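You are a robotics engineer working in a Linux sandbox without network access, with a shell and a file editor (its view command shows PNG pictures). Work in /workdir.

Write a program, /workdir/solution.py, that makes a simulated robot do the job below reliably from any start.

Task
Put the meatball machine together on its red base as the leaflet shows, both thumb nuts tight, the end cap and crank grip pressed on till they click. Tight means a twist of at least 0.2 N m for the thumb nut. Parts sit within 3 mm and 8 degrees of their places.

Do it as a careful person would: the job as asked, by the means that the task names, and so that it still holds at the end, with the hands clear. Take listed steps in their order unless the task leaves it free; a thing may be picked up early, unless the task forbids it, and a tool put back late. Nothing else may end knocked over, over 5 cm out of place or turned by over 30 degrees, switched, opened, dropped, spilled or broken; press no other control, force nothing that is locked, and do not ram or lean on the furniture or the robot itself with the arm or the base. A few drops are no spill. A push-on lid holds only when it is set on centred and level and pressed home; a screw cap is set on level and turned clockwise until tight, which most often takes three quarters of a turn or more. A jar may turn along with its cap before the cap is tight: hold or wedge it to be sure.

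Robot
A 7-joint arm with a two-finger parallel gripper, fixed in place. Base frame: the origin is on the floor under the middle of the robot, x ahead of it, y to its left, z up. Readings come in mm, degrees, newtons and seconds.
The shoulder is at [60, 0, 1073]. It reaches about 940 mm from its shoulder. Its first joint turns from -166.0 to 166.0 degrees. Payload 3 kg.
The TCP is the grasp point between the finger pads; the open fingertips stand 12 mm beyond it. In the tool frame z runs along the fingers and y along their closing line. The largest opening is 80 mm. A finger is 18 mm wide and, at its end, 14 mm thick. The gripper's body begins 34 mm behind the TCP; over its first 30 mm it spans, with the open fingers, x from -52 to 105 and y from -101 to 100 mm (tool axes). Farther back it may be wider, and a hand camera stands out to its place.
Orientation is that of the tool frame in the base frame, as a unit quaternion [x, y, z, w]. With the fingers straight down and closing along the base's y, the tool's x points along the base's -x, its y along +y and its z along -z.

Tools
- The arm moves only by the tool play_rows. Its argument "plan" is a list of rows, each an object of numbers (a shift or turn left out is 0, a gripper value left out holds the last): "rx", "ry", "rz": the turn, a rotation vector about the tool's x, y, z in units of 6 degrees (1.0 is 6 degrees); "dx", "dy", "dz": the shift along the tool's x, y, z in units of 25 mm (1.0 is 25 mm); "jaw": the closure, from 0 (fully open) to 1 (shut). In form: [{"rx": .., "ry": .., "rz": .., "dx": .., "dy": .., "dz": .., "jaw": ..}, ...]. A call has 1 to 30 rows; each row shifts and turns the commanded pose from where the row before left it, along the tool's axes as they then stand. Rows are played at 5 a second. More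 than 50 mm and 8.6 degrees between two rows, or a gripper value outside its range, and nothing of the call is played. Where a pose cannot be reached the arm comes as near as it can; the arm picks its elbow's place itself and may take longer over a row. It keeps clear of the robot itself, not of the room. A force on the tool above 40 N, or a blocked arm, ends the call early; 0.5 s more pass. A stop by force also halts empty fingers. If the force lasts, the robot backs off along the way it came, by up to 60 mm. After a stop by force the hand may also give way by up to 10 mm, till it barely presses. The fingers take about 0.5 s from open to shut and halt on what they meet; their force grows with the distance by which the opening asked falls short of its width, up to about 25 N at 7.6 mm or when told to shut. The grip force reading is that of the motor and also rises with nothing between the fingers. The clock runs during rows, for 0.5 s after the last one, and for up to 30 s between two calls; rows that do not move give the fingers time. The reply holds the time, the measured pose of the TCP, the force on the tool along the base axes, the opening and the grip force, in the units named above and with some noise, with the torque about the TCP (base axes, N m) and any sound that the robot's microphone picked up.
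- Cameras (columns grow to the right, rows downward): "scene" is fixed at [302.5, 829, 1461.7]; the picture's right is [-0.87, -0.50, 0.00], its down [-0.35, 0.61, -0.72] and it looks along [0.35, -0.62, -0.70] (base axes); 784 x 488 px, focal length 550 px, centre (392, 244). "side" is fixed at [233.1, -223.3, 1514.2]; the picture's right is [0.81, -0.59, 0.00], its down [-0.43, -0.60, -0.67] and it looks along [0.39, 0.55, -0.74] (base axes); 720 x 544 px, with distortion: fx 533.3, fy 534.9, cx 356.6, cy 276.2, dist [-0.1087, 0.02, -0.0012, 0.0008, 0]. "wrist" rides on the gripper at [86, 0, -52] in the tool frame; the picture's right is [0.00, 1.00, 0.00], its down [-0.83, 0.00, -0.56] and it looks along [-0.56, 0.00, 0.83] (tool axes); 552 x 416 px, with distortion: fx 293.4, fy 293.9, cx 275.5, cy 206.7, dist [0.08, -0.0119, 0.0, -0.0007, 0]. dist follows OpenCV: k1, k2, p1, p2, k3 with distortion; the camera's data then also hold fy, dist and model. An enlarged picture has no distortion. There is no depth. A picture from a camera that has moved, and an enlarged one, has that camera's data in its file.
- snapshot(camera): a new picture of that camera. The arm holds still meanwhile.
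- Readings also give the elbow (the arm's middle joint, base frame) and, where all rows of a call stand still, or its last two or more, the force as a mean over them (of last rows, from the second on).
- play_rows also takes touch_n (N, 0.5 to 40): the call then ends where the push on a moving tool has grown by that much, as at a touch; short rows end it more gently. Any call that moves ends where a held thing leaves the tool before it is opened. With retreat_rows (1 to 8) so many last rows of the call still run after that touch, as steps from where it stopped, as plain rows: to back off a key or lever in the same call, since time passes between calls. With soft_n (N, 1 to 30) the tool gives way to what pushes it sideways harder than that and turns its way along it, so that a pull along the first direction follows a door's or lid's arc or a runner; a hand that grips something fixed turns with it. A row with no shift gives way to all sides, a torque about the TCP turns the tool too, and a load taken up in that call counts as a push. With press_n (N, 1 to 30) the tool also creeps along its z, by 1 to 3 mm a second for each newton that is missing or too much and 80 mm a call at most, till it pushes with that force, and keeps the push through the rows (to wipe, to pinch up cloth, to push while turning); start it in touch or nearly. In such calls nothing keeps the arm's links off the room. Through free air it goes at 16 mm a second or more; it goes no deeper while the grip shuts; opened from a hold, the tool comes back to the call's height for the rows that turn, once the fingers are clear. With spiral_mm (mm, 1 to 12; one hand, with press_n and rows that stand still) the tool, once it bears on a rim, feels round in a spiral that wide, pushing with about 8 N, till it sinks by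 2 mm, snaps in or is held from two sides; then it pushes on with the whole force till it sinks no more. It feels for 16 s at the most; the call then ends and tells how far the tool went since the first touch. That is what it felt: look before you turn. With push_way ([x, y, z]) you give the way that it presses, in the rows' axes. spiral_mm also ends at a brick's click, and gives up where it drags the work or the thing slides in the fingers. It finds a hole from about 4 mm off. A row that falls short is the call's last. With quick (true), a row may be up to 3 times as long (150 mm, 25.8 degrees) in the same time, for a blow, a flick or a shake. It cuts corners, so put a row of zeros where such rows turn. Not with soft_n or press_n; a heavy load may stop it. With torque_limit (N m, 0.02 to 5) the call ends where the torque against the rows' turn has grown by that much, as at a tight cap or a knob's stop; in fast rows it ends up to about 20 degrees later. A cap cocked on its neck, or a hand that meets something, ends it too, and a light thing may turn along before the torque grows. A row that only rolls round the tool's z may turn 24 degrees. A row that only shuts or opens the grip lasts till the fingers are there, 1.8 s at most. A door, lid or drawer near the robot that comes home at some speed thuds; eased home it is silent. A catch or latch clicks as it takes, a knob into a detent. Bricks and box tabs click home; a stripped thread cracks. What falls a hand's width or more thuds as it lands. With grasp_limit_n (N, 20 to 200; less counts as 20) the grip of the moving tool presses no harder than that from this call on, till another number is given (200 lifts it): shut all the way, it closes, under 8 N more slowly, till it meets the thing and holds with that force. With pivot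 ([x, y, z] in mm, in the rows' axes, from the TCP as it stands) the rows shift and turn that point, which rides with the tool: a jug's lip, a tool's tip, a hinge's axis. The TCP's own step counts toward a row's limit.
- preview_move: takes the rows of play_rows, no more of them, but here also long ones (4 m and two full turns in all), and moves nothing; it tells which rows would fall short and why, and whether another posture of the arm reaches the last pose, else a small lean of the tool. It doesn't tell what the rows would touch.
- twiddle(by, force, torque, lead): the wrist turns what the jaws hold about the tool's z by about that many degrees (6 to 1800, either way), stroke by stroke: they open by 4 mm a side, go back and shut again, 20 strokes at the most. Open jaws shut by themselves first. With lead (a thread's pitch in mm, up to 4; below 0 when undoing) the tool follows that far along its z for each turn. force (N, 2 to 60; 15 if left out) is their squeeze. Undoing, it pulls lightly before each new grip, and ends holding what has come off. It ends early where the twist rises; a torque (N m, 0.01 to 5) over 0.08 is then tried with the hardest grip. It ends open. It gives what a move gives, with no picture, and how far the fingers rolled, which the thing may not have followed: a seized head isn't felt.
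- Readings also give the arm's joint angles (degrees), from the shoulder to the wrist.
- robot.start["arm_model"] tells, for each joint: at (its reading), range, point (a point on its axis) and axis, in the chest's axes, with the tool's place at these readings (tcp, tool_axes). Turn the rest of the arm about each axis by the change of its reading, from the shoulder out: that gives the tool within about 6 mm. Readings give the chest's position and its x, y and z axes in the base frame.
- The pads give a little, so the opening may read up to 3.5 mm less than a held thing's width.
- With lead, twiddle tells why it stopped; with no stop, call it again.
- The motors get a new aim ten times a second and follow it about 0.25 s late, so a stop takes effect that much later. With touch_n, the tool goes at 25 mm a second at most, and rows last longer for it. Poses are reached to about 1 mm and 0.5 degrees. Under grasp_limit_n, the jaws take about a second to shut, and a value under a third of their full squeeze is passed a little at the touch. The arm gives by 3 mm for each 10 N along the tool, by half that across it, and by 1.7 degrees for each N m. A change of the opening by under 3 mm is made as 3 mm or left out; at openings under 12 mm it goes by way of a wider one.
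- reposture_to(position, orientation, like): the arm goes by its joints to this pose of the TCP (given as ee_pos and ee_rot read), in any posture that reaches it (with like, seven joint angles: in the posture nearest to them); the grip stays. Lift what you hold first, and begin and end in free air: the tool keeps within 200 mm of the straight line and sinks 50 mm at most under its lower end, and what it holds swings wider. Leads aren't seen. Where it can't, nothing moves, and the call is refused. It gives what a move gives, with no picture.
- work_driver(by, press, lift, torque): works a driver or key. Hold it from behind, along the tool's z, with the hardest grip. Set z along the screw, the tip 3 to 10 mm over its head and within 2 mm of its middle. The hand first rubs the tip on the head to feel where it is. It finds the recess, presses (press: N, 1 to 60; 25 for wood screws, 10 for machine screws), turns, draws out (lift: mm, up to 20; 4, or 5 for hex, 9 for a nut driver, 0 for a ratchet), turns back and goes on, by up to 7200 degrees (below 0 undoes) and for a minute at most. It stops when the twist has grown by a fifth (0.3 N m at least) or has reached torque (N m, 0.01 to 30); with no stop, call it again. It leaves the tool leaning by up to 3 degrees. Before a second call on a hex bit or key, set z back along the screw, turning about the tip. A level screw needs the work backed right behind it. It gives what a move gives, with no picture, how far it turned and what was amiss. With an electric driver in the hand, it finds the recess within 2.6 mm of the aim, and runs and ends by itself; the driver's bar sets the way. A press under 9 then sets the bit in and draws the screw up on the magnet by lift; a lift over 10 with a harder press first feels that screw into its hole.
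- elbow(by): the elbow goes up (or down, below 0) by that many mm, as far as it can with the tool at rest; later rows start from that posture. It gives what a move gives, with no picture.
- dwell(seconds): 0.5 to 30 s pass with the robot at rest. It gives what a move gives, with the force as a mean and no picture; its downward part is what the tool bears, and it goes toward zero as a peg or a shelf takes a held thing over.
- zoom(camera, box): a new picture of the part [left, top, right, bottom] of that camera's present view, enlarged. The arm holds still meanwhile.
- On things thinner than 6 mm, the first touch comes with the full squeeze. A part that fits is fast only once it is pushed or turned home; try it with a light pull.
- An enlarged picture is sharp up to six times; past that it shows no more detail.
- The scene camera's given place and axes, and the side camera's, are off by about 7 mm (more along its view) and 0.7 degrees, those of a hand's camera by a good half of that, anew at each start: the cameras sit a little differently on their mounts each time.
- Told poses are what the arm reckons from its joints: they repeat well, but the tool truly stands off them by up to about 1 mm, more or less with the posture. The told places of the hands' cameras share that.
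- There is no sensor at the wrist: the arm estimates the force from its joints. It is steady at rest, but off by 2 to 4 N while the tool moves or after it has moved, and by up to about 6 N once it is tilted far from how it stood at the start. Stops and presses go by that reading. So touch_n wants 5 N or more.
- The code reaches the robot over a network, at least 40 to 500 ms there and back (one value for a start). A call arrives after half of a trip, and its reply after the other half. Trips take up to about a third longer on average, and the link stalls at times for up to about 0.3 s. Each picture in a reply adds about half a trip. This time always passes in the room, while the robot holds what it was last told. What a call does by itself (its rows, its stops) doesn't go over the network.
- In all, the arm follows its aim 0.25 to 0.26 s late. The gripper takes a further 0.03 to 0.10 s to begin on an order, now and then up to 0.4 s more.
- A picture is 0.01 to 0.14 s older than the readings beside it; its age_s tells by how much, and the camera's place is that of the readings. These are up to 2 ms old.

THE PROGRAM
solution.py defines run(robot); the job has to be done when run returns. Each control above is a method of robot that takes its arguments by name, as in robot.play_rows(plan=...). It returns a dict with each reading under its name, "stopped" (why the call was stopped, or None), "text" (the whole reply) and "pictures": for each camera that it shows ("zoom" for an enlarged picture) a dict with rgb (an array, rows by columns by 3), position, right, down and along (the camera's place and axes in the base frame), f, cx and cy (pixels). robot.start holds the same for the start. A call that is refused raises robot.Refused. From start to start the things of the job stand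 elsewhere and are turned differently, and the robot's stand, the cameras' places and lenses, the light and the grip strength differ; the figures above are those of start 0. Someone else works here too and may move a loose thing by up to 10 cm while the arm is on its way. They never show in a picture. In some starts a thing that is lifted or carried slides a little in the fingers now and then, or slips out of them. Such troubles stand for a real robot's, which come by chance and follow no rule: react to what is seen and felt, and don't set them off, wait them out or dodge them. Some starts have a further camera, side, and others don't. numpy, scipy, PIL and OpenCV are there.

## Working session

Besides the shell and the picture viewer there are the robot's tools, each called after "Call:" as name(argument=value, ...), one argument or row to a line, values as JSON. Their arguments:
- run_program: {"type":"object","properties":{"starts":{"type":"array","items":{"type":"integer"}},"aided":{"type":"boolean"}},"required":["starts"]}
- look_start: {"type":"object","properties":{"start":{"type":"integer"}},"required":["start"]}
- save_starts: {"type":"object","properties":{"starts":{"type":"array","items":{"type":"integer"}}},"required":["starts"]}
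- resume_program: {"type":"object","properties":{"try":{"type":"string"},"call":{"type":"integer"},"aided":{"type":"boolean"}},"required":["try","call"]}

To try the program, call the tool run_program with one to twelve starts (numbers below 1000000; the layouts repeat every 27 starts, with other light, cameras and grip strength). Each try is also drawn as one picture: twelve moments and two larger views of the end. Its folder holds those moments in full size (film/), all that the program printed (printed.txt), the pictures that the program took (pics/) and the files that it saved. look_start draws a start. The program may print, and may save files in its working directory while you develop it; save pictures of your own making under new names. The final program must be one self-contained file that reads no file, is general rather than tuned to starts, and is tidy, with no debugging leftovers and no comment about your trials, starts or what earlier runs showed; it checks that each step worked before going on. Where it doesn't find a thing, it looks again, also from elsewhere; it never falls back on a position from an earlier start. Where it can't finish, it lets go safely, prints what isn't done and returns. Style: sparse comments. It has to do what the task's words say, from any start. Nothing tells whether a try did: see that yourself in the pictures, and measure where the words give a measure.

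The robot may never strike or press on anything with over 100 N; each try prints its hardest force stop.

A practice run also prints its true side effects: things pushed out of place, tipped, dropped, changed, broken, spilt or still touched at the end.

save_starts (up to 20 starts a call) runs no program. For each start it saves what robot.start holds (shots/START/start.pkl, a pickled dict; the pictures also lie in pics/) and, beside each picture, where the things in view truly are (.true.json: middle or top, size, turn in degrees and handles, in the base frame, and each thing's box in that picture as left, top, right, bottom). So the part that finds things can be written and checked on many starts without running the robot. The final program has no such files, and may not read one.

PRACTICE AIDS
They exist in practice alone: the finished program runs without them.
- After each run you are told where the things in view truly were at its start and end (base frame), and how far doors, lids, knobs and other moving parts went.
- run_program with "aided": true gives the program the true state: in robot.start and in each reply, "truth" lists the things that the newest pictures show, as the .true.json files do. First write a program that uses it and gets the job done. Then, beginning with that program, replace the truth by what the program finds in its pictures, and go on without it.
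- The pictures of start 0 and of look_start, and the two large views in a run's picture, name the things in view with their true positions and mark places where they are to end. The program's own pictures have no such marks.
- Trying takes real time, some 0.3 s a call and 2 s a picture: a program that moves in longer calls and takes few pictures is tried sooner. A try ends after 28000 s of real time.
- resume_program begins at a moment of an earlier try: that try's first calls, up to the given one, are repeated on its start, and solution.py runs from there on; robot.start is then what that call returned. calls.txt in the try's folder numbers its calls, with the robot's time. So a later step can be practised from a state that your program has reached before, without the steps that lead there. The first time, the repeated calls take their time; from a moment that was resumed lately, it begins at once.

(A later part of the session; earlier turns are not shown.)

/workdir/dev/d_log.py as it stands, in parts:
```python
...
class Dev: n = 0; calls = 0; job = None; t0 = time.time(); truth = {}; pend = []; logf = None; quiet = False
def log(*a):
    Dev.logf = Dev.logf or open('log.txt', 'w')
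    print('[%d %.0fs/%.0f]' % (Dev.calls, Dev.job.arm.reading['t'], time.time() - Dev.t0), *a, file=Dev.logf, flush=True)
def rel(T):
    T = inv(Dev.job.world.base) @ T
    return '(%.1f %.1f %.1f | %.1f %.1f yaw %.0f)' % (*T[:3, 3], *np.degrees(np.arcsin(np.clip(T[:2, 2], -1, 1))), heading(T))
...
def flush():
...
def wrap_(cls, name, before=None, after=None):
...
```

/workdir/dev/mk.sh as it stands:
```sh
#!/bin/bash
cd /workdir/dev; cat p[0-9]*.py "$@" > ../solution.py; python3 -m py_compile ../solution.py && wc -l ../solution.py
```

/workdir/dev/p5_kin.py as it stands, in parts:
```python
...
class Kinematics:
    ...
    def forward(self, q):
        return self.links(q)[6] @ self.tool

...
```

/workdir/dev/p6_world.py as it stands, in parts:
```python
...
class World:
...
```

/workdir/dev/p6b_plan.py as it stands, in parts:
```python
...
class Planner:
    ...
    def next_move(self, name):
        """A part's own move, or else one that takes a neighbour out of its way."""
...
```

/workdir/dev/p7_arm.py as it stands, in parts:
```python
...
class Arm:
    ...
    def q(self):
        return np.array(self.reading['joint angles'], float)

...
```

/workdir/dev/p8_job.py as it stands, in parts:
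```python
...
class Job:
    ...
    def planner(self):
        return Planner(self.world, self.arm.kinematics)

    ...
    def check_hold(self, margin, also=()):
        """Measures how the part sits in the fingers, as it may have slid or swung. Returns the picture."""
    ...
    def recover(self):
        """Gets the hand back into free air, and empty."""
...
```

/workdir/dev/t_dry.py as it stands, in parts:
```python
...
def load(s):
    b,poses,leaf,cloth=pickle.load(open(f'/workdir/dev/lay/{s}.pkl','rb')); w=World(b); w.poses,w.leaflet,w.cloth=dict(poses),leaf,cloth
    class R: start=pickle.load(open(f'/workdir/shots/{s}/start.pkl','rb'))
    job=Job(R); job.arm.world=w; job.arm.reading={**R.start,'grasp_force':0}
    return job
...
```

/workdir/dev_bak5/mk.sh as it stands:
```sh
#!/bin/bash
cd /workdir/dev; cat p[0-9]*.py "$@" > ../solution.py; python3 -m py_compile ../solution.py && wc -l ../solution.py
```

```bash
cd /workdir/runs/052_start107; ls pics | wc -l; ls pics | tail -50 | tr '\n' ' '; echo; awk '{printf "%s:%s:%s ", $1,$2,$4}' calls.txt | cut -c1-6500
```

```text
156
078_zoom.json 078_zoom.png 079_zoom.json 079_zoom.png 092_zoom.json 092_zoom.png 095_zoom.json 095_zoom.png 101_zoom.json 101_zoom.png 107_zoom.json 107_zoom.png 109_zoom.json 109_zoom.png 121_zoom.json 121_zoom.png 129_zoom.json 129_zoom.png 138_zoom.json 138_zoom.png 146_zoom.json 146_zoom.png 155_zoom.json 155_zoom.png 163_zoom.json 163_zoom.png 172_zoom.json 172_zoom.png 180_zoom.json 180_zoom.png 188_zoom.json 188_zoom.png 197_zoom.json 197_zoom.png 205_zoom.json 205_zoom.png 214_zoom.json 214_zoom.png 222_zoom.json 222_zoom.png 230_zoom.json 230_zoom.png 239_zoom.json 239_zoom.png 247_zoom.json 247_zoom.png 256_zoom.json 256_zoom.png 264_zoom.json 264_zoom.png 
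1:5.6:reposture_to 2:5.7:zoom 3:5.9:zoom 4:6.1:zoom 5:6.3:zoom 6:12.6:reposture_to 7:12.7:zoom 8:12.9:zoom 9:13.1:zoom 10:13.3:zoom 11:15.4:reposture_to 12:15.5:zoom 13:15.7:zoom 14:15.9:zoom 15:16.1:zoom 16:17.9:reposture_to 17:18.1:zoom 18:18.2:zoom 19:18.4:zoom 20:18.6:zoom 21:21.8:reposture_to 22:21.9:zoom 23:22.1:zoom 24:22.3:zoom 25:22.5:zoom 26:24.6:reposture_to 27:24.7:zoom 28:24.9:zoom 29:25.1:zoom 30:25.3:zoom 31:33.9:reposture_to 32:34.0:zoom 33:34.2:zoom 34:34.4:zoom 35:34.6:zoom 36:35.9:reposture_to 37:38.4:reposture_to 38:38.5:zoom 39:38.7:zoom 40:38.9:zoom 41:39.1:zoom 42:42.1:reposture_to 43:43.1:reposture_to 44:43.2:zoom 45:43.4:zoom 46:43.6:zoom 47:43.8:zoom 48:45.3:reposture_to 49:47.2:reposture_to 50:47.4:zoom 51:47.5:zoom 52:47.7:zoom 53:47.9:zoom 54:52.7:reposture_to 55:56.2:reposture_to 56:56.3:zoom 57:56.5:zoom 58:56.7:zoom 59:56.9:zoom 60:59.4:reposture_to 61:59.6:zoom 62:59.8:zoom 63:60.0:zoom 64:60.2:zoom 65:64.1:reposture_to 66:64.2:zoom 67:64.4:zoom 68:64.6:zoom 69:64.8:zoom 70:67.0:reposture_to 71:68.3:reposture_to 72:69.5:reposture_to 73:100.7:play_rows 74:104.0:reposture_to 75:105.8:reposture_to 76:105.9:zoom 77:109.2:play_rows 78:109.3:zoom 79:110.2:play_rows 80:112.7:play_rows 81:113.7:play_rows 82:116.7:play_rows 83:116.8:zoom 84:119.0:reposture_to 85:122.0:reposture_to 86:125.6:reposture_to 87:125.7:zoom 88:127.1:dwell 89:127.3:zoom 90:129.7:reposture_to 91:131.2:reposture_to 92:133.7:dwell 93:133.9:zoom 94:137.3:dwell 95:137.4:zoom 96:140.9:dwell 97:141.0:zoom 98:144.4:dwell 99:144.6:zoom 100:148.1:dwell 101:148.2:zoom 102:151.6:dwell 103:151.8:zoom 104:155.2:dwell 105:155.4:zoom 106:158.9:dwell 107:159.0:zoom 108:162.7:dwell 109:162.8:zoom 110:166.3:dwell 111:166.5:zoom 112:170.1:dwell 113:170.2:zoom 114:173.8:dwell 115:173.9:zoom 116:177.3:dwell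 117:177.4:zoom 118:180.8:dwell 119:181.0:zoom 120:184.3:dwell 121:184.4:zoom 122:187.9:dwell 123:188.0:zoom 124:191.5:dwell 125:191.6:zoom 126:195.3:dwell 127:195.4:zoom 128:204.3:play_rows 129:208.2:play_rows 130:209.2:play_rows 131:210.0:play_rows 132:211.4:reposture_to 
```

View /workdir/runs/052_start107/film.png

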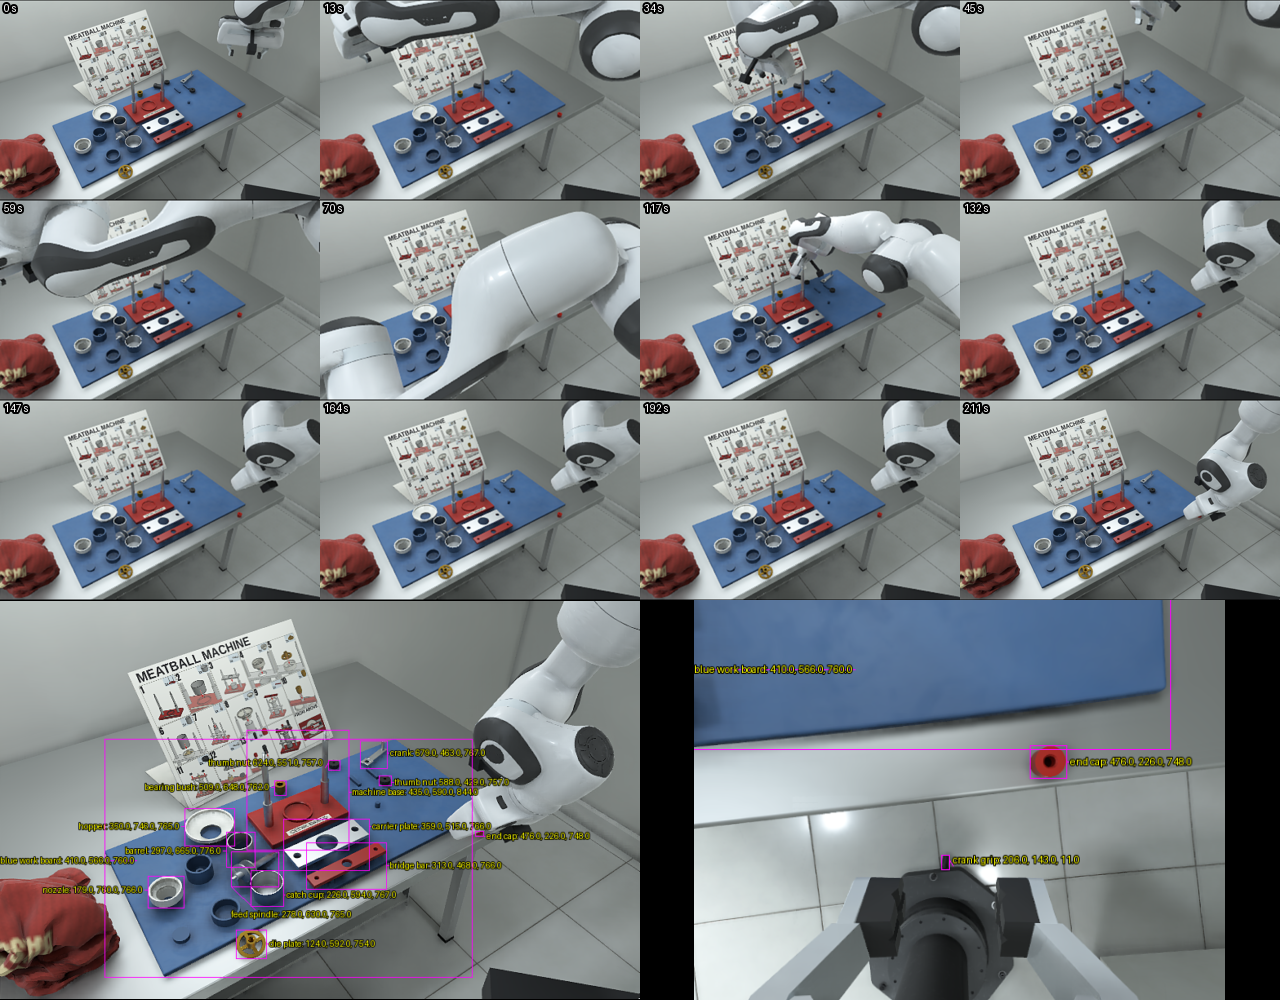

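```bash
cd /workdir/runs/052_start107/pics; python3 - <<'EOF'
import cv2,numpy as np,json
ims=[]
for n in (92,95,101,107,109,121,129,264):
    im=cv2.imread('%03d_zoom.png'%n); im=cv2.resize(im,(400,300)); cv2.putText(im,str(n),(5,20),0,.7,(0,255,255),2); ims.append(im)
    d=json.load(open('%03d_zoom.json'%n)); print(n,{k:(np.round(v,2).tolist() if isinstance(v,(list,float)) else v) for k,v in d.items() if k in('position','along','f','time_s','right')})
cv2.imwrite('/tmp/m107.png',np.vstack([np.hstack(ims[:4]),np.hstack(ims[4:])]))
EOF
```

```text
92 {'position': [601.5, 464.0, 855.5], 'right': [-0.97, 0.05, 0.25], 'along': [-0.09, 0.85, -0.51], 'f': 813.5}
95 {'position': [590.0, 486.2, 804.1], 'right': [-0.97, 0.04, 0.25], 'along': [-0.09, 0.86, -0.51], 'f': 595.2}
101 {'position': [583.9, 498.3, 831.2], 'right': [-0.97, 0.05, 0.25], 'along': [-0.09, 0.86, -0.51], 'f': 446.1}
107 {'position': [557.5, 355.0, 924.3], 'right': [0.62, -0.79, -0.01], 'along': [-0.04, -0.03, -1.0], 'f': 505.7}
109 {'position': [557.5, 354.9, 924.2], 'right': [0.62, -0.79, -0.01], 'along': [-0.04, -0.03, -1.0], 'f': 397.3}
121 {'position': [430.2, 260.0, 1054.0], 'right': [0.62, -0.79, -0.01], 'along': [-0.04, -0.03, -1.0], 'f': 397.3}
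129 {'position': [430.2, 260.0, 1054.0], 'right': [0.62, -0.79, -0.01], 'along': [-0.04, -0.03, -1.0], 'f': 397.3}
264 {'position': [430.2, 260.0, 1054.0], 'right': [0.62, -0.79, -0.01], 'along': [-0.04, -0.03, -1.0], 'f': 398.5}
```

View /tmp/m107.png

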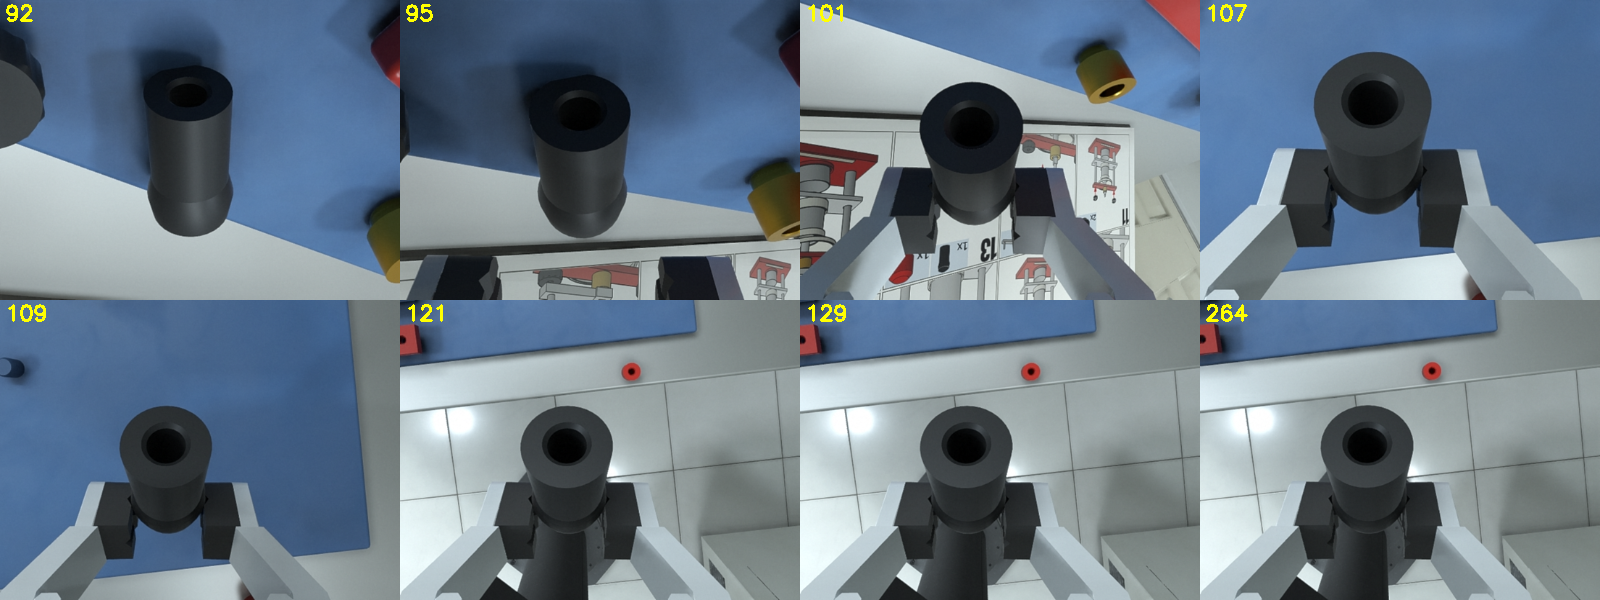

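Call:
save_starts(
  starts=[107],
)

```text
shots/107: start.pkl, pics/000_scene.true.json, pics/000_wrist.true.json, pics/000_side.true.json
```

```bash
cd /workdir/dev; cat p5_kin.py; cat > d_107.py <<'EOF'
def run(robot):
    now = robot.start
    S = pickle.load(open('/workdir/shots/107/start.pkl', 'rb'))
    Dev.keys = set(now) | set(S) | {'stopped', 'text', 'pictures', 'truth'}
    robot.start = Dev.start = S
    job = Dev.job = Job(robot); job.arm.reading = {**S, **now}; job.arm.aim = job.arm.pose
    b, poses, leaf, cloth = pickle.load(open('/workdir/dev/lay/26.pkl', 'rb'))
    w = job.arm.world = World(b); w.poses, w.leaflet, w.cloth = dict(poses), leaf, cloth
    try:
        plan = job.planner.next_move('crank grip')
        job.arm.held = 'crank grip', inv(plan.pick.tool) @ w.poses.pop('crank grip')
        log('HOLD', job.arm.held[1], 'q', job.arm.q)
        job.check_hold(15); job.check_hold(15)
        log('HOLD', job.arm.held[1])
        wrap_(Arm, 'travel', lambda a, q, *r: log('  TRAVEL', a.q.round(), '->', q.round(), rel(a.kinematics.forward(q))))
        wrap_(Arm, 'repose', lambda a, q, *r: log('   repose', q.round(), r))
        for i in range(3):
            if job.arm.held:
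                with contextlib.suppress(Trouble): job.recover()
    except Exception:
        log(traceback.format_exc()); print(traceback.format_exc()[-600:])
    flush()
EOF
./mk.sh d_log.py d_107.py
```

```text
# ---------------------------------------------------------------- the arm's geometry

class Kinematics:
    REST = np.array([0.0, 10, 0, 110, 0, 65, -45])

    def __init__(self, start):
        model = start['arm_model']
        chest = frame(np.array(start['chest axes']).T, start['chest position'])
        self.zero = np.array(model['at'], float)
        self.low, self.high = np.array(model['range'], float).T
        self.points = apply(chest, model['point'])
        self.axes = unit(model['axis']) @ chest[:3, :3].T
        self.tool = chest @ frame(Rotation.from_matrix(np.array(model['tool_axes']).T).as_matrix(), model['tcp'])
        self.shoulder = self.points[0]
        self.refused = []  # postures that the robot wouldn't take
        cross = np.array([np.cross(np.eye(3), a) for a in self.axes])
        self.twist = np.zeros((2, 7, 4, 4))
        for k, rot in enumerate((cross, cross @ cross)):
            self.twist[k, :, :3, :3] = rot
            self.twist[k, :, :3, 3] = -np.einsum('nij,nj->ni', rot, self.points)

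    def links(self, q):
        """How far each link is moved from where it stood at the start."""
        a = np.radians(q - self.zero)[:, None, None]
        moves = np.eye(4) + np.sin(a) * self.twist[0] + (1 - np.cos(a)) * self.twist[1]
        for i in range(1, 7):
            moves[i] = moves[i - 1] @ moves[i]
        return moves

    def forward(self, q):
        return self.links(q)[6] @ self.tool

    def joints(self, moves):
        return (np.einsum('nij,nj->ni', moves[:, :3, :3], self.points) + moves[:, :3, 3],
                np.einsum('nij,nj->ni', moves[:, :3, :3], self.axes))

    def solve(self, goal, seed, relax=0.0, margin=4, rounds=40):
        """Joint angles for a tool pose, or None. With relax the spare freedom goes toward an easy posture."""
        low, high = self.low + margin, self.high - margin
        q = np.clip(seed, low, high)
        for i in range(rounds):
            moves = self.links(q)
            pose = moves[6] @ self.tool
            miss = np.r_[goal[:3, 3] - pose[:3, 3], 300 * cv2.Rodrigues(goal[:3, :3] @ pose[:3, :3].T)[0].ravel()]
            size = np.linalg.norm(miss)
            if size < 0.3 and (not relax or i > 12):
                return q
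            points, axes = self.joints(moves)
            jac = np.r_[np.cross(axes, pose[:3, 3] - points).T, 300 * axes.T] * (np.pi / 180)
            miss *= min(1, 150 / max(size, 1e-9))
            drift = np.zeros(7)
            if relax and i < 12:
                drift = relax * (self.REST - q) * (0, 0, 1, 0, 0.3, 0, 0)
                drift += 3 * relax * (np.maximum(low + 15 - q, 0) - np.maximum(q - high + 15, 0))
            damping = (0.002 + size * 0.004) * np.eye(6)
            for _ in range(2):
                step = drift + jac.T @ np.linalg.solve(jac @ jac.T + damping, miss - jac @ drift)
                stuck = ((q <= low) & (step < 0)) | ((q >= high) & (step > 0))
                if not stuck.any():
                    break
                jac, drift = jac * ~stuck, drift * ~stuck
            q = np.clip(q + step, low, high)
        return None

    def may_reach(self, goal):
        wrist = goal[:3, 3] - 207 * goal[:3, 2] - self.shoulder
        along = wrist @ goal[:3, 2]
        return math.hypot(along, math.sqrt(wrist @ wrist - along ** 2) - 88) < 716

    def postures(self, goal):
        """Elbow-up postures that reach a tool pose, the easiest first."""
        if not self.may_reach(goal):
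            return []
        wrist, found = goal[:3, 3] - 207 * goal[:3, 2] - self.shoulder, []
        for roll in (0, 110, -110):
            seed = self.REST.copy()
            seed[0], seed[4] = math.degrees(math.atan2(wrist[1], wrist[0])), roll
            pose = self.forward(seed)
            spare = heading(inv(pose) @ swing(goal[:3, 2], pose[:3, 2]) @ goal)
            seed[6] += wrap(spare * np.sign(self.axes[6] @ self.tool[:3, 2]))
            q = self.solve(goal, seed, relax=0.6)
            if q is not None and abs(q[2]) < 75 and not any(np.abs(q - p).max() < 25 for p in found):
                found.append(q)
                if self.strain(q) < 1:
                    break
        return sorted(found, key=self.strain)

    def swivels(self, goal, q):
        """Other postures for the same tool pose, with the elbow ever farther to either side."""
        ends = {1: q, -1: q}
        for _, side in itertools.product(range(5), ends):
            if ends[side] is not None:
                ends[side] = self.solve(goal, ends[side] + (0, 0, 22 * side, 0, 0, 0, 0))
                if ends[side] is not None:
                    yield ends[side]

    def strain(self, q):
        near = np.maximum(0, 1 - np.minimum(q - self.low, self.high - q) / 25)
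        stretched = max(0, 1 - (q[3] - 25) / 25)
        refused = sum(np.abs(q - other)[:5].max() < 20 for other in self.refused)
        return (q[2] / 60) ** 2 + (q[4] / 120) ** 2 + 3 * (np.sum(near ** 2) + stretched ** 2) + 5 * refused


2624 ../solution.py
```

Call:
resume_program(
  try="052_start107",
  call=87,
  aided=true,
)

```text
start 107: the program ran to its end; ended at 157 s after 15 calls; force stops 0; side effects: none; picture: runs/054_start107/film.png
truly, at the start (base frame, mm): catch cup middle [226.0, 594.0, 767.0], turned -45.0 degrees; carrier plate middle [359.0, 515.0, 766.0], turned -45.0 degrees; nozzle middle [179.0, 760.0, 766.0], turned 105.0 degrees; die plate middle [124.0, 592.0, 754.0], turned -44.0 degrees; barrel middle [297.0, 665.0, 776.0], turned -45.0 degrees; feed spindle middle [278.0, 630.0, 765.0], turned -146.0 degrees; hopper middle [350.0, 746.0, 765.0], turned -45.0 degrees; bridge bar middle [313.0, 468.0, 766.0], turned -45.0 degrees; bearing bush middle [509.0, 648.0, 762.0], turned 43.0 degrees; crank middle [679.0, 463.0, 767.0], turned -27.0 degrees; thumb nut middle [624.0, 551.0, 757.0], turned 119.0 degrees; thumb nut middle [588.0, 429.0, 757.0], turned 65.0 degrees; end cap middle [476.0, 226.0, 748.0], turned -179.0 degrees; crank grip middle [583.0, 584.0, 761.0], turned -13.0 degrees; machine base middle [435.0, 590.0, 844.0], turned -45.0 degrees; blue work board middle [410.0, 566.0, 760.0], turned -45.0 degrees
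truly, at the end (base frame, mm): catch cup middle [226.0, 594.0, 767.0], turned -45.0 degrees; carrier plate middle [359.0, 515.0, 766.0], turned -45.0 degrees; nozzle middle [179.0, 760.0, 766.0], turned 105.0 degrees; die plate middle [124.0, 592.0, 754.0], turned -44.0 degrees; barrel middle [297.0, 665.0, 776.0], turned -45.0 degrees; feed spindle middle [278.0, 630.0, 765.0], turned -146.0 degrees; hopper middle [350.0, 746.0, 765.0], turned -45.0 degrees; bridge bar middle [313.0, 468.0, 766.0], turned -45.0 degrees; bearing bush middle [509.0, 648.0, 762.0], turned 43.0 degrees; crank middle [679.0, 463.0, 767.0], turned -27.0 degrees; thumb nut middle [624.0, 551.0, 757.0], turned 119.0 degrees; thumb nut middle [588.0, 429.0, 757.0], turned 65.0 degrees; end cap middle [476.0, 226.0, 748.0], turned -179.0 degrees; crank grip middle [532.0, 330.0, 761.0], turned 112.0 degrees; blue work board middle [410.0, 566.0, 760.0], turned -45.0 degrees; machine base middle [435.0, 590.0, 844.0], turned -45.0 degrees
```

```bash
cd $(ls -d /workdir/runs/* | tail -1); pwd; cut -c1-380 log.txt | head -70
```

```text
/workdir/runs/054_start107
[0 125s/98] HOLD [[ 0.3  0.1 -0.9 38.3]
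 [-0.3  1.   0.  -0. ]
 [ 0.9  0.2  0.3 -5.5]
 [ 0.   0.   0.   1. ]] q [ 57.8  27.9 -14.  122.7 117.    2.4  72.6]
[1 125s/101]     picture v001 f 413
[1 125s/101]   hold q 24 75 moved [ 5.5 -2.1  0.5] rot [ 1.2  0.5 -1.1] (248.3 -90.5 111.9 | -3.8 -37.8 yaw 104) err [-1.9  4.1  2.6] tilt 141
[2 125s/102]     picture v002 f 385
[2 125s/102]   hold q 75 80 moved [ 0.1 -0.5 -0.4] rot [ 1.7 -0.8  1.1] (248.3 -90.5 112.2 | -5.5 -38.4 yaw 106) err [-2.4  4.   3. ] tilt 141
[2 125s/102] HOLD [[ 0.3  0.1 -0.9 44. ]
 [-0.3  1.  -0.  -2.3]
 [ 0.9  0.3  0.3 -5.3]
 [ 0.   0.   0.   1. ]]
[2 125s/102] RECOVER
[3 129s/103]     dwell 0 {'seconds': 0.5} (246.4 -125.2 84.7 | 3.3 31.2 yaw 83) F [-0.2  1.   0.3] Tz 0.02 w 21.3  
[4 136s/111]     play_rows 30 {'touch_n': 25} (247.7 -127.0 231.7 | 3.3 31.2 yaw 83) F [1.8 1.7 0.1] Tz -0.12 w 21.3  
[5 137s/112]     play_rows 9 {'touch_n': 25} (246.9 -126.4 244.3 | 2.8 32.0 yaw 83) F [0.1 1.1 0. ] Tz -0.3 w 21.3  {'out of reach, approached as far as the arm can': 'row 4 (row 4: joint 7 at its end (1 is at the shoulder); short by 5.0 mm and 1.0 degrees)'}
[6 137s/113]     picture v003 f 389
[6 137s/113]   hold q 80 80 moved [-0.1  0.1 -0.1] rot [ 0.1 -0.2  0.1] (248.8 -92.0 272.2 | -5.5 -37.9 yaw 106) err [-2.6  4.7  2.9] tilt 142
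[6 137s/113]   TRAVEL [125.  45. -90. 135.  88.  40. 119.] -> [  36.   33.   -1.  106.   -3.   64. -179.] (248.9 -131.7 81.9 | -0.8 -22.7 yaw 80)
[6 137s/114]    repose [  36.   22.   -1.  103.   -3.   78. -179.] ()
[6 137s/114]    repose [ 81.  34. -46. 119.  42.  59. -30.] (2,)
[7 142s/119]     reposture_to 0 {} (199.0 -153.3 92.3 | -13.5 -10.6 yaw -96) F [0.5 0.3 0.2] Tz 0.07 w 21.3  {'dq': np.float64(2.5), 'q': array([ 78.,  32., -43., 119.,  40.,  58., -29.])}
[7 142s/119]    repose [  36.   22.   -1.  103.   -3.   78. -179.] (2,)
[8 147s/125]     reposture_to 0 {} (249.0 -131.9 212.0 | -0.8 -22.7 yaw 80) F [ 0.3 -0.4 -1. ] Tz 0.28 w 21.3  {'dq': np.float64(0.2), 'q': array([  36.,   22.,   -1.,  103.,   -2.,   78., -179.])}
[8 147s/125]    repose [  36.   33.   -1.  106.   -3.   64. -179.] ()
[9 148s/126]     reposture_to 0 {} (249.3 -131.7 81.9 | -0.9 -22.6 yaw 80) F [ 0.1  1.2 -0.2] Tz 0.41 w 21.3  {'dq': np.float64(1.1), 'q': array([  37.,   33.,   -2.,  106.,   -2.,   64., -179.])}
[9 148s/126]   brought, open 37 (249.3 -131.7 81.9 | -0.9 -22.6 yaw 80) q [  37.   33.   -2.  106.   -2.   64. -179.]
[10 148s/127]     picture v004 f 448
[10 148s/127]   hold q 78 78 moved [0.2 0.2 1.3] rot [-0.1 -0.1  0.1] (254.2 -89.7 68.7 | -9.9 -79.7 yaw -179) err [-1.6  4.9 -2.1] tilt 87
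[11 151s/131]     play_rows 11 {'touch_n': 8} (248.9 -131.6 30.5 | -0.9 -22.6 yaw 80) F [-1.   0.  -0.7] Tz 0.27 w 21.3  
[12 153s/132]     play_rows 5 {'touch_n': 8} (248.9 -131.0 20.8 | -0.9 -22.6 yaw 80) F [ 0.2  0.5 -0.9] Tz 0.22 w 21.3  
[13 154s/133]     play_rows 1 {} (248.9 -131.0 20.7 | -0.9 -22.6 yaw 80) F [ 0.1  0.6 -0.6] Tz 0.23 w 37.2  
[14 157s/136]     play_rows 13 {'touch_n': 8} (248.9 -131.7 82.0 | -0.9 -22.6 yaw 80) F [ 0.2  0.1 -1.3] Tz 0.12 w 37.2  
[15 157s/136]     picture v005 f 436
[15 157s/136]   resting 81 62 45 58 35 57 81 (254.0 -89.4 6.3 | -9.9 -79.6 yaw -178) err [-1.8  5.2 -3.4] tilt 87
```

```bash
cd /workdir/dev; ls; wc -l p*.py; cat p7_arm.py
```

```text
d_107.py
d_cloth.py
d_drag.py
d_drag2.py
d_exp.py
d_leaf.py
d_lean.py
d_log.py
d_stop.py
d_survey.py
e1.py
e2.py
e3.py
e4.py
e5.py
final_v1.txt
final_v2.txt
final_v3.txt
final_v4.txt
final_v5.txt
geo.py
lay
lg.sh
lib.py
mk.sh
mont.py
ortho.py
p0_head.py
p1_solids.py
p2_parts.py
p3_view.py
p4a_base.py
p4b_fit.py
p4c_search.py
p5_kin.py
p6_world.py
p6b_plan.py
p7_arm.py
p8_job.py
shapes0.py
sub.py
t.py
t_b23.py
t_b26.py
t_c23.py
t_c26.py
t_cal.py
t_det.py
t_dry.py
t_lay.py
t_or.py
t_plan.py
t_tr.py
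t_true.py
unused.py
xlib.py
    92 p0_head.py
   188 p1_solids.py
   144 p2_parts.py
    99 p3_view.py
    33 p4a_base.py
   100 p4b_fit.py
   235 p4c_search.py
   103 p5_kin.py
   183 p6_world.py
   293 p6b_plan.py
   265 p7_arm.py
   734 p8_job.py
  2469 total
# ---------------------------------------------------------------- moving and looking

EMPTY = 0.4


class Trouble(Exception):
    """A step didn't go as planned."""


class Refusal(Trouble):
    """The robot wouldn't take an order."""


def pose_of(reading):
    return frame(Rotation.from_quat(reading['ee_rot']).as_matrix(), reading['ee_pos'])


class Arm:
    def __init__(self, robot):
        self.robot, self.reading = robot, robot.start
        self.kinematics = Kinematics(robot.start)
        self.aim = self.pose
        self.mount = Mount()
        self.wide = robot.start['pictures']['wrist']
        self.camera = inv(self.pose) @ View(self.wide, self.mount).told
        self.world = None
        self.held = None  # a part's name, and its pose in the tool's frame
        self.exit = self.pose[:3, 3], EZ  # the last point in free air, and the direction that leads back to it
        self.heard = ''

    @property
    def pose(self):
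        return pose_of(self.reading)

    @property
    def q(self):
        return np.array(self.reading['joint angles'], float)

    @property
    def width(self):
        return self.reading['width']

    @property
    def carried(self):
        return self.pose @ self.held[1]

    @property
    def clicked(self):
        return any(sound in self.heard for sound in ('snap', 'click'))

    def call(self, control, **arguments):
        try:
            reply = getattr(self.robot, control)(**arguments)
        except self.robot.Refused as refusal:
            raise Refusal(f'{control} was refused: {refusal}') from refusal
        self.reading = {**self.reading, **reply}
        self.heard += str(reply.get('heard') or '')
        if reply['stopped'] or 'press_n' in arguments:
            self.aim = self.pose
        if self.held and self.width < EMPTY:
            name, pose = self.held[0], self.carried
            self.held = None
            self.world.lose(name, pose[:3, 3])
            raise Trouble(f'the {kind_of(name)} slipped out of the fingers')
        return reply

    def play(self, rows, **options):
        """Plays rows and returns why they were stopped, if they were."""
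        for i in range(0, len(rows), 30):
            stopped = self.call('play_rows', plan=rows[i:i + 30], **options)['stopped']
            if stopped:
                return stopped
        return None

    def line(self, *goals, step=40, degrees=8, **options):
        rows = []
        for goal in goals:
            n = max(1, math.ceil(max(np.array(gap(self.aim, goal)) / (step, degrees))))
            poses = [blend(self.aim, goal, i / n) for i in range(n + 1)]
            for a, b in zip(poses, poses[1:]):
                move = inv(a) @ b
                values = (*move[:3, 3] / 25, *np.degrees(rotvec(move)) / 6)
                rows.append(dict(zip(('dx', 'dy', 'dz', 'rx', 'ry', 'rz'), map(float, values))))
            self.aim = goal
        return self.play(rows, **options)

    def roll(self, degrees, step=24, **options):
        """Turns the tool about its own axis, clockwise as seen from behind."""
        count = max(1, math.ceil(abs(degrees) / step))
        self.aim = self.aim @ turn(EZ, degrees)
        return self.play([{'rz': float(degrees) / count / 6}] * count, **options)

    def creep(self, goal, speed=25, touch=8, clear=False):
        """A straight move that ends at a touch. Returns whether it did; with clear, a touch is a Trouble."""
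        distance, twist = gap(self.aim, goal)
        stopped = (distance > 0.3 or twist > 0.2) and self.line(goal, step=speed / 5, degrees=speed / 10, touch_n=touch)
        if stopped and clear:
            raise Trouble(f'the move was stopped: {stopped}')
        return bool(stopped)

    def back_out(self, touch=15):
        point, way = self.exit
        self.creep(shift(way * max(0, way @ (point - self.pose[:3, 3]))) @ self.pose, touch=touch, clear=True)

    def jaws(self, opening):
        self.play([{'jaw': float(np.clip(1 - opening / 80, 0, 1))}])

    def settle(self, goal):
        """In free air: takes up what is left between the measured pose and the goal, beyond the joints' play."""
        for _ in range(2):
            distance, twist = gap(self.pose, goal)
            if distance < 1.2 and twist < 0.8:
                break
            self.aim = blend(self.pose, goal, min(0.5, 0.6 / distance))
            self.line(goal)

    def repose(self, q, splits=3):
        """Moves the joints straight to a posture, in halves where the tool would swing wide or dip."""
        goal, half, reply = self.kinematics.forward(q), (self.q + q) / 2, None
        path = np.array([self.kinematics.forward(p)[:3, 3] for p in np.linspace(self.q, q, 9)])
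        swings = np.linalg.norm(path - np.linspace(path[0], path[-1], 9), axis=1).max() > 150
        if not splits or not swings and path[:, 2].min() > path[[0, -1], 2].min() - 35:
            with contextlib.suppress(Refusal if splits else ()):
                reply = self.call('reposture_to', position=goal[:3, 3].tolist(), like=q.tolist(),
                                  orientation=Rotation.from_matrix(goal[:3, :3]).as_quat().tolist())
        if reply is None:
            self.repose(half, splits - 1)
            self.repose(q, splits - 1)
        elif reply['stopped'] or gap(self.pose, goal)[0] > 5:
            self.aim = self.pose
            raise Trouble(f"the arm didn't get there: {reply['stopped']}")
        self.aim = goal

    def room(self, cloud, q, cap):
        tool = self.kinematics.forward(q)
        cap = self.world.hand_room(cloud, tool, self.width, cap)
        cap = min(cap, 2 * self.world.arm_room(cloud, self.kinematics, q))
        if self.held:
            cap = self.world.part_room(cloud, shape_of(self.held[0]), tool @ self.held[1], cap)
        return cap

    def sweep_is_free(self, cloud, a, b, margin):
        """Checks a move by the joints; only its ends may be nearer to things than the margin."""
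        span = max(float(np.abs(b - a) @ (13, 13, 8, 9, 5, 5, 2.5)), 1)
        ends = min(margin, self.room(cloud, a, margin) - 2), min(margin, self.room(cloud, b, margin) - 2)
        done = 0
        while done < span:
            room = self.room(cloud, a + (b - a) * done / span, 60)
            if room < min(margin, ends[0] + 0.1 * done, ends[1] + 0.1 * (span - done)):
                return False
            done += max(8, room)
        return True

    def raised(self, q, lift, aside=0):
        tool = self.kinematics.forward(q)
        inward = unit((self.kinematics.shoulder - tool[:3, 3]) * (1, 1, 0))
        for lean in (0, 0.3, 0.7):
            up = self.kinematics.solve(shift(lift * (EZ + lean * inward + aside)) @ tool, q)
            if up is not None and np.abs(up - q).max() < 60:
                return up
        return None

    def escapes(self, cloud, q, margin):
        """Postures above q that are freely reached from it, by their height."""
        tool, found = self.kinematics.forward(q), {0: q}
        away = unit((tool[:3, 3] - self.world.base[:3, 3]) * (1, 1, 0))
        for lift in (60, 130, 220, 320):
            ups = (self.raised(q, lift, aside) for aside in (0, -tool[:3, 2] * (1, 1, 0), 0.4 * away))
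            found[lift] = next((up for up in ups if up is not None and self.sweep_is_free(cloud, q, up, margin)), None)
        return {lift: up for lift, up in found.items() if up is not None}

    def route(self, q):
        """Postures by which the arm gets to q over whatever is in the way, as far from it as can be."""
        cloud = self.world.cloud()
        if self.sweep_is_free(cloud, self.q, q, 55):
            return [q]
        for margins in ((55, 35, 20), (20, 12), (6,)):
            starts, ends = (self.escapes(cloud, end, margins[-1]) for end in (self.q, q))
            lifts = sorted(itertools.product(starts, ends), key=lambda pair: sum(pair) + 50 * np.count_nonzero(pair))
            for margin, (up, down) in itertools.product(margins, lifts):
                if self.sweep_is_free(cloud, starts[up], ends[down], margin):
                    return [starts[up]] * bool(up) + [ends[down]] * bool(down) + [q]
        raise Trouble('no free way for the arm')

    def travel(self, q, way_back=EZ):
        self.exit = np.zeros(3), EZ
        try:
            for via in self.route(q):
                self.repose(via)
        except Refusal:
            self.kinematics.refused.append(q)
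            raise
        self.exit = self.aim[:3, 3], way_back

    def effort(self, q):
        return np.abs((q - self.q) * (1.3, 1.3, 1.3, 1, 1, 1, 1)).max() / 90 + self.kinematics.strain(q)

    def vantage(self, target, directions, distances):
        """The easiest posture from which the hand camera sees the target from one of these directions."""
        cloud, options = self.world.cloud(), []
        for distance in distances:
            for way, roll in itertools.product(directions, range(0, 360, 40)):
                camera = shift(target + unit(way) * distance) @ swing(EZ, -unit(way)) @ turn(EZ, roll) @ turn(EX, -8)
                tool = camera @ inv(self.camera)
                if angle(tool[:3, 2], -EZ) < 50:
                    options.append((gap(tool, self.pose)[1] / 90 + gap(tool, self.pose)[0] / 600, tool))
            found = []
            for _, tool in sorted(options, key=lambda o: o[0]):
                if self.world.hand_room(cloud, tool, 80, 30) >= 30:
                    found += [q for q in self.kinematics.postures(tool)[:1] if self.room(cloud, q, 30) >= 25]
                if len(found) >= 5:
                    break
            if found:
                return min(found, key=self.effort)
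            options = []
        return None

    def window(self, points):
        """The part of the hand camera's present picture that holds these points."""
        p = self.wide
        q = apply(inv(self.pose @ self.camera @ self.mount.fix), points)
        xy = np.clip(q[:, :2] / np.maximum(q[:, 2:], 5), -1.2, 1.2)
        r2 = np.sum(xy ** 2, 1, keepdims=True)
        k = p.get('dist', (0, 0))
        uv = xy * (1 + k[0] * r2 + k[1] * r2 ** 2) * p['f'] + (p['cx'], p['cy'])
        size = np.array(p['rgb'].shape[1::-1])
        return np.clip(uv.min(0), 0, size), np.clip(uv.max(0), 0, size), size

    def zoom(self, middle, half, size):
        middle = np.clip(middle, half, size - half)
        box = np.r_[middle - half, middle + half]
        return self.call('zoom', camera='wrist', box=[int(round(v)) for v in box])['pictures']['zoom']

    def picture(self, points, tiles=1):
        """An enlarged picture of these points, pieced together from up to tiles x tiles pictures."""
        lo, hi, size = self.window(points)
        half = size * np.clip(np.max((hi - lo) / size) / tiles * (1.06 if tiles > 1 else 1), 1 / 6, 1) / 2
        counts = np.clip(np.ceil((hi - lo) / (1.9 * half)), 1, tiles).astype(int)
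        middles = [np.linspace(a + h, b - h, n) if n > 1 else [(a + b) / 2] for a, b, h, n in zip(lo, hi, half, counts)]
        shots = [self.zoom(np.array(m), half, size) for m in itertools.product(*middles)]
        view = View(shots[0] if len(shots) == 1 else stitch(shots), self.mount)
        view.blockers = [(fingers(round(self.width)), self.pose)]
        return view


def stitch(shots):
    """Joins pictures that were taken from one pose."""
    focal = float(np.median([s['f'] for s in shots]))
    spans = np.array([[(np.array(corner) - (s['cx'], s['cy'])) / s['f'] for corner in ((0, 0), s['rgb'].shape[1::-1])]
                      for s in shots])
    centre = -spans[:, 0].min(0) * focal
    size = tuple(int(v) for v in spans[:, 1].max(0) * focal + centre)
    total, weight = 0, 1e-6
    for s in shots:
        k = focal / s['f']
        warp = np.array([[k, 0, centre[0] - k * s['cx']], [0, k, centre[1] - k * s['cy']]])
        fade = cv2.distanceTransform(np.pad(np.ones(np.array(s['rgb'].shape[:2]) - 4, np.uint8), 2), cv2.DIST_C, 3)
        fade = cv2.warpAffine(np.minimum(fade, 12), warp, size)[..., None]
        rgb = cv2.warpAffine(s['rgb'][..., :3], warp, size, flags=cv2.INTER_CUBIC, borderMode=cv2.BORDER_REPLICATE)
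        total, weight = total + fade * rgb, weight + fade
    bare = (weight[..., 0] < 0.01).astype(np.uint8)
    rgb = cv2.inpaint((total / weight + 0.5).astype(np.uint8), bare, 1, cv2.INPAINT_NS)
    return {**shots[0], 'rgb': rgb, 'f': focal, 'fy': focal, 'cx': centre[0], 'cy': centre[1]}
```

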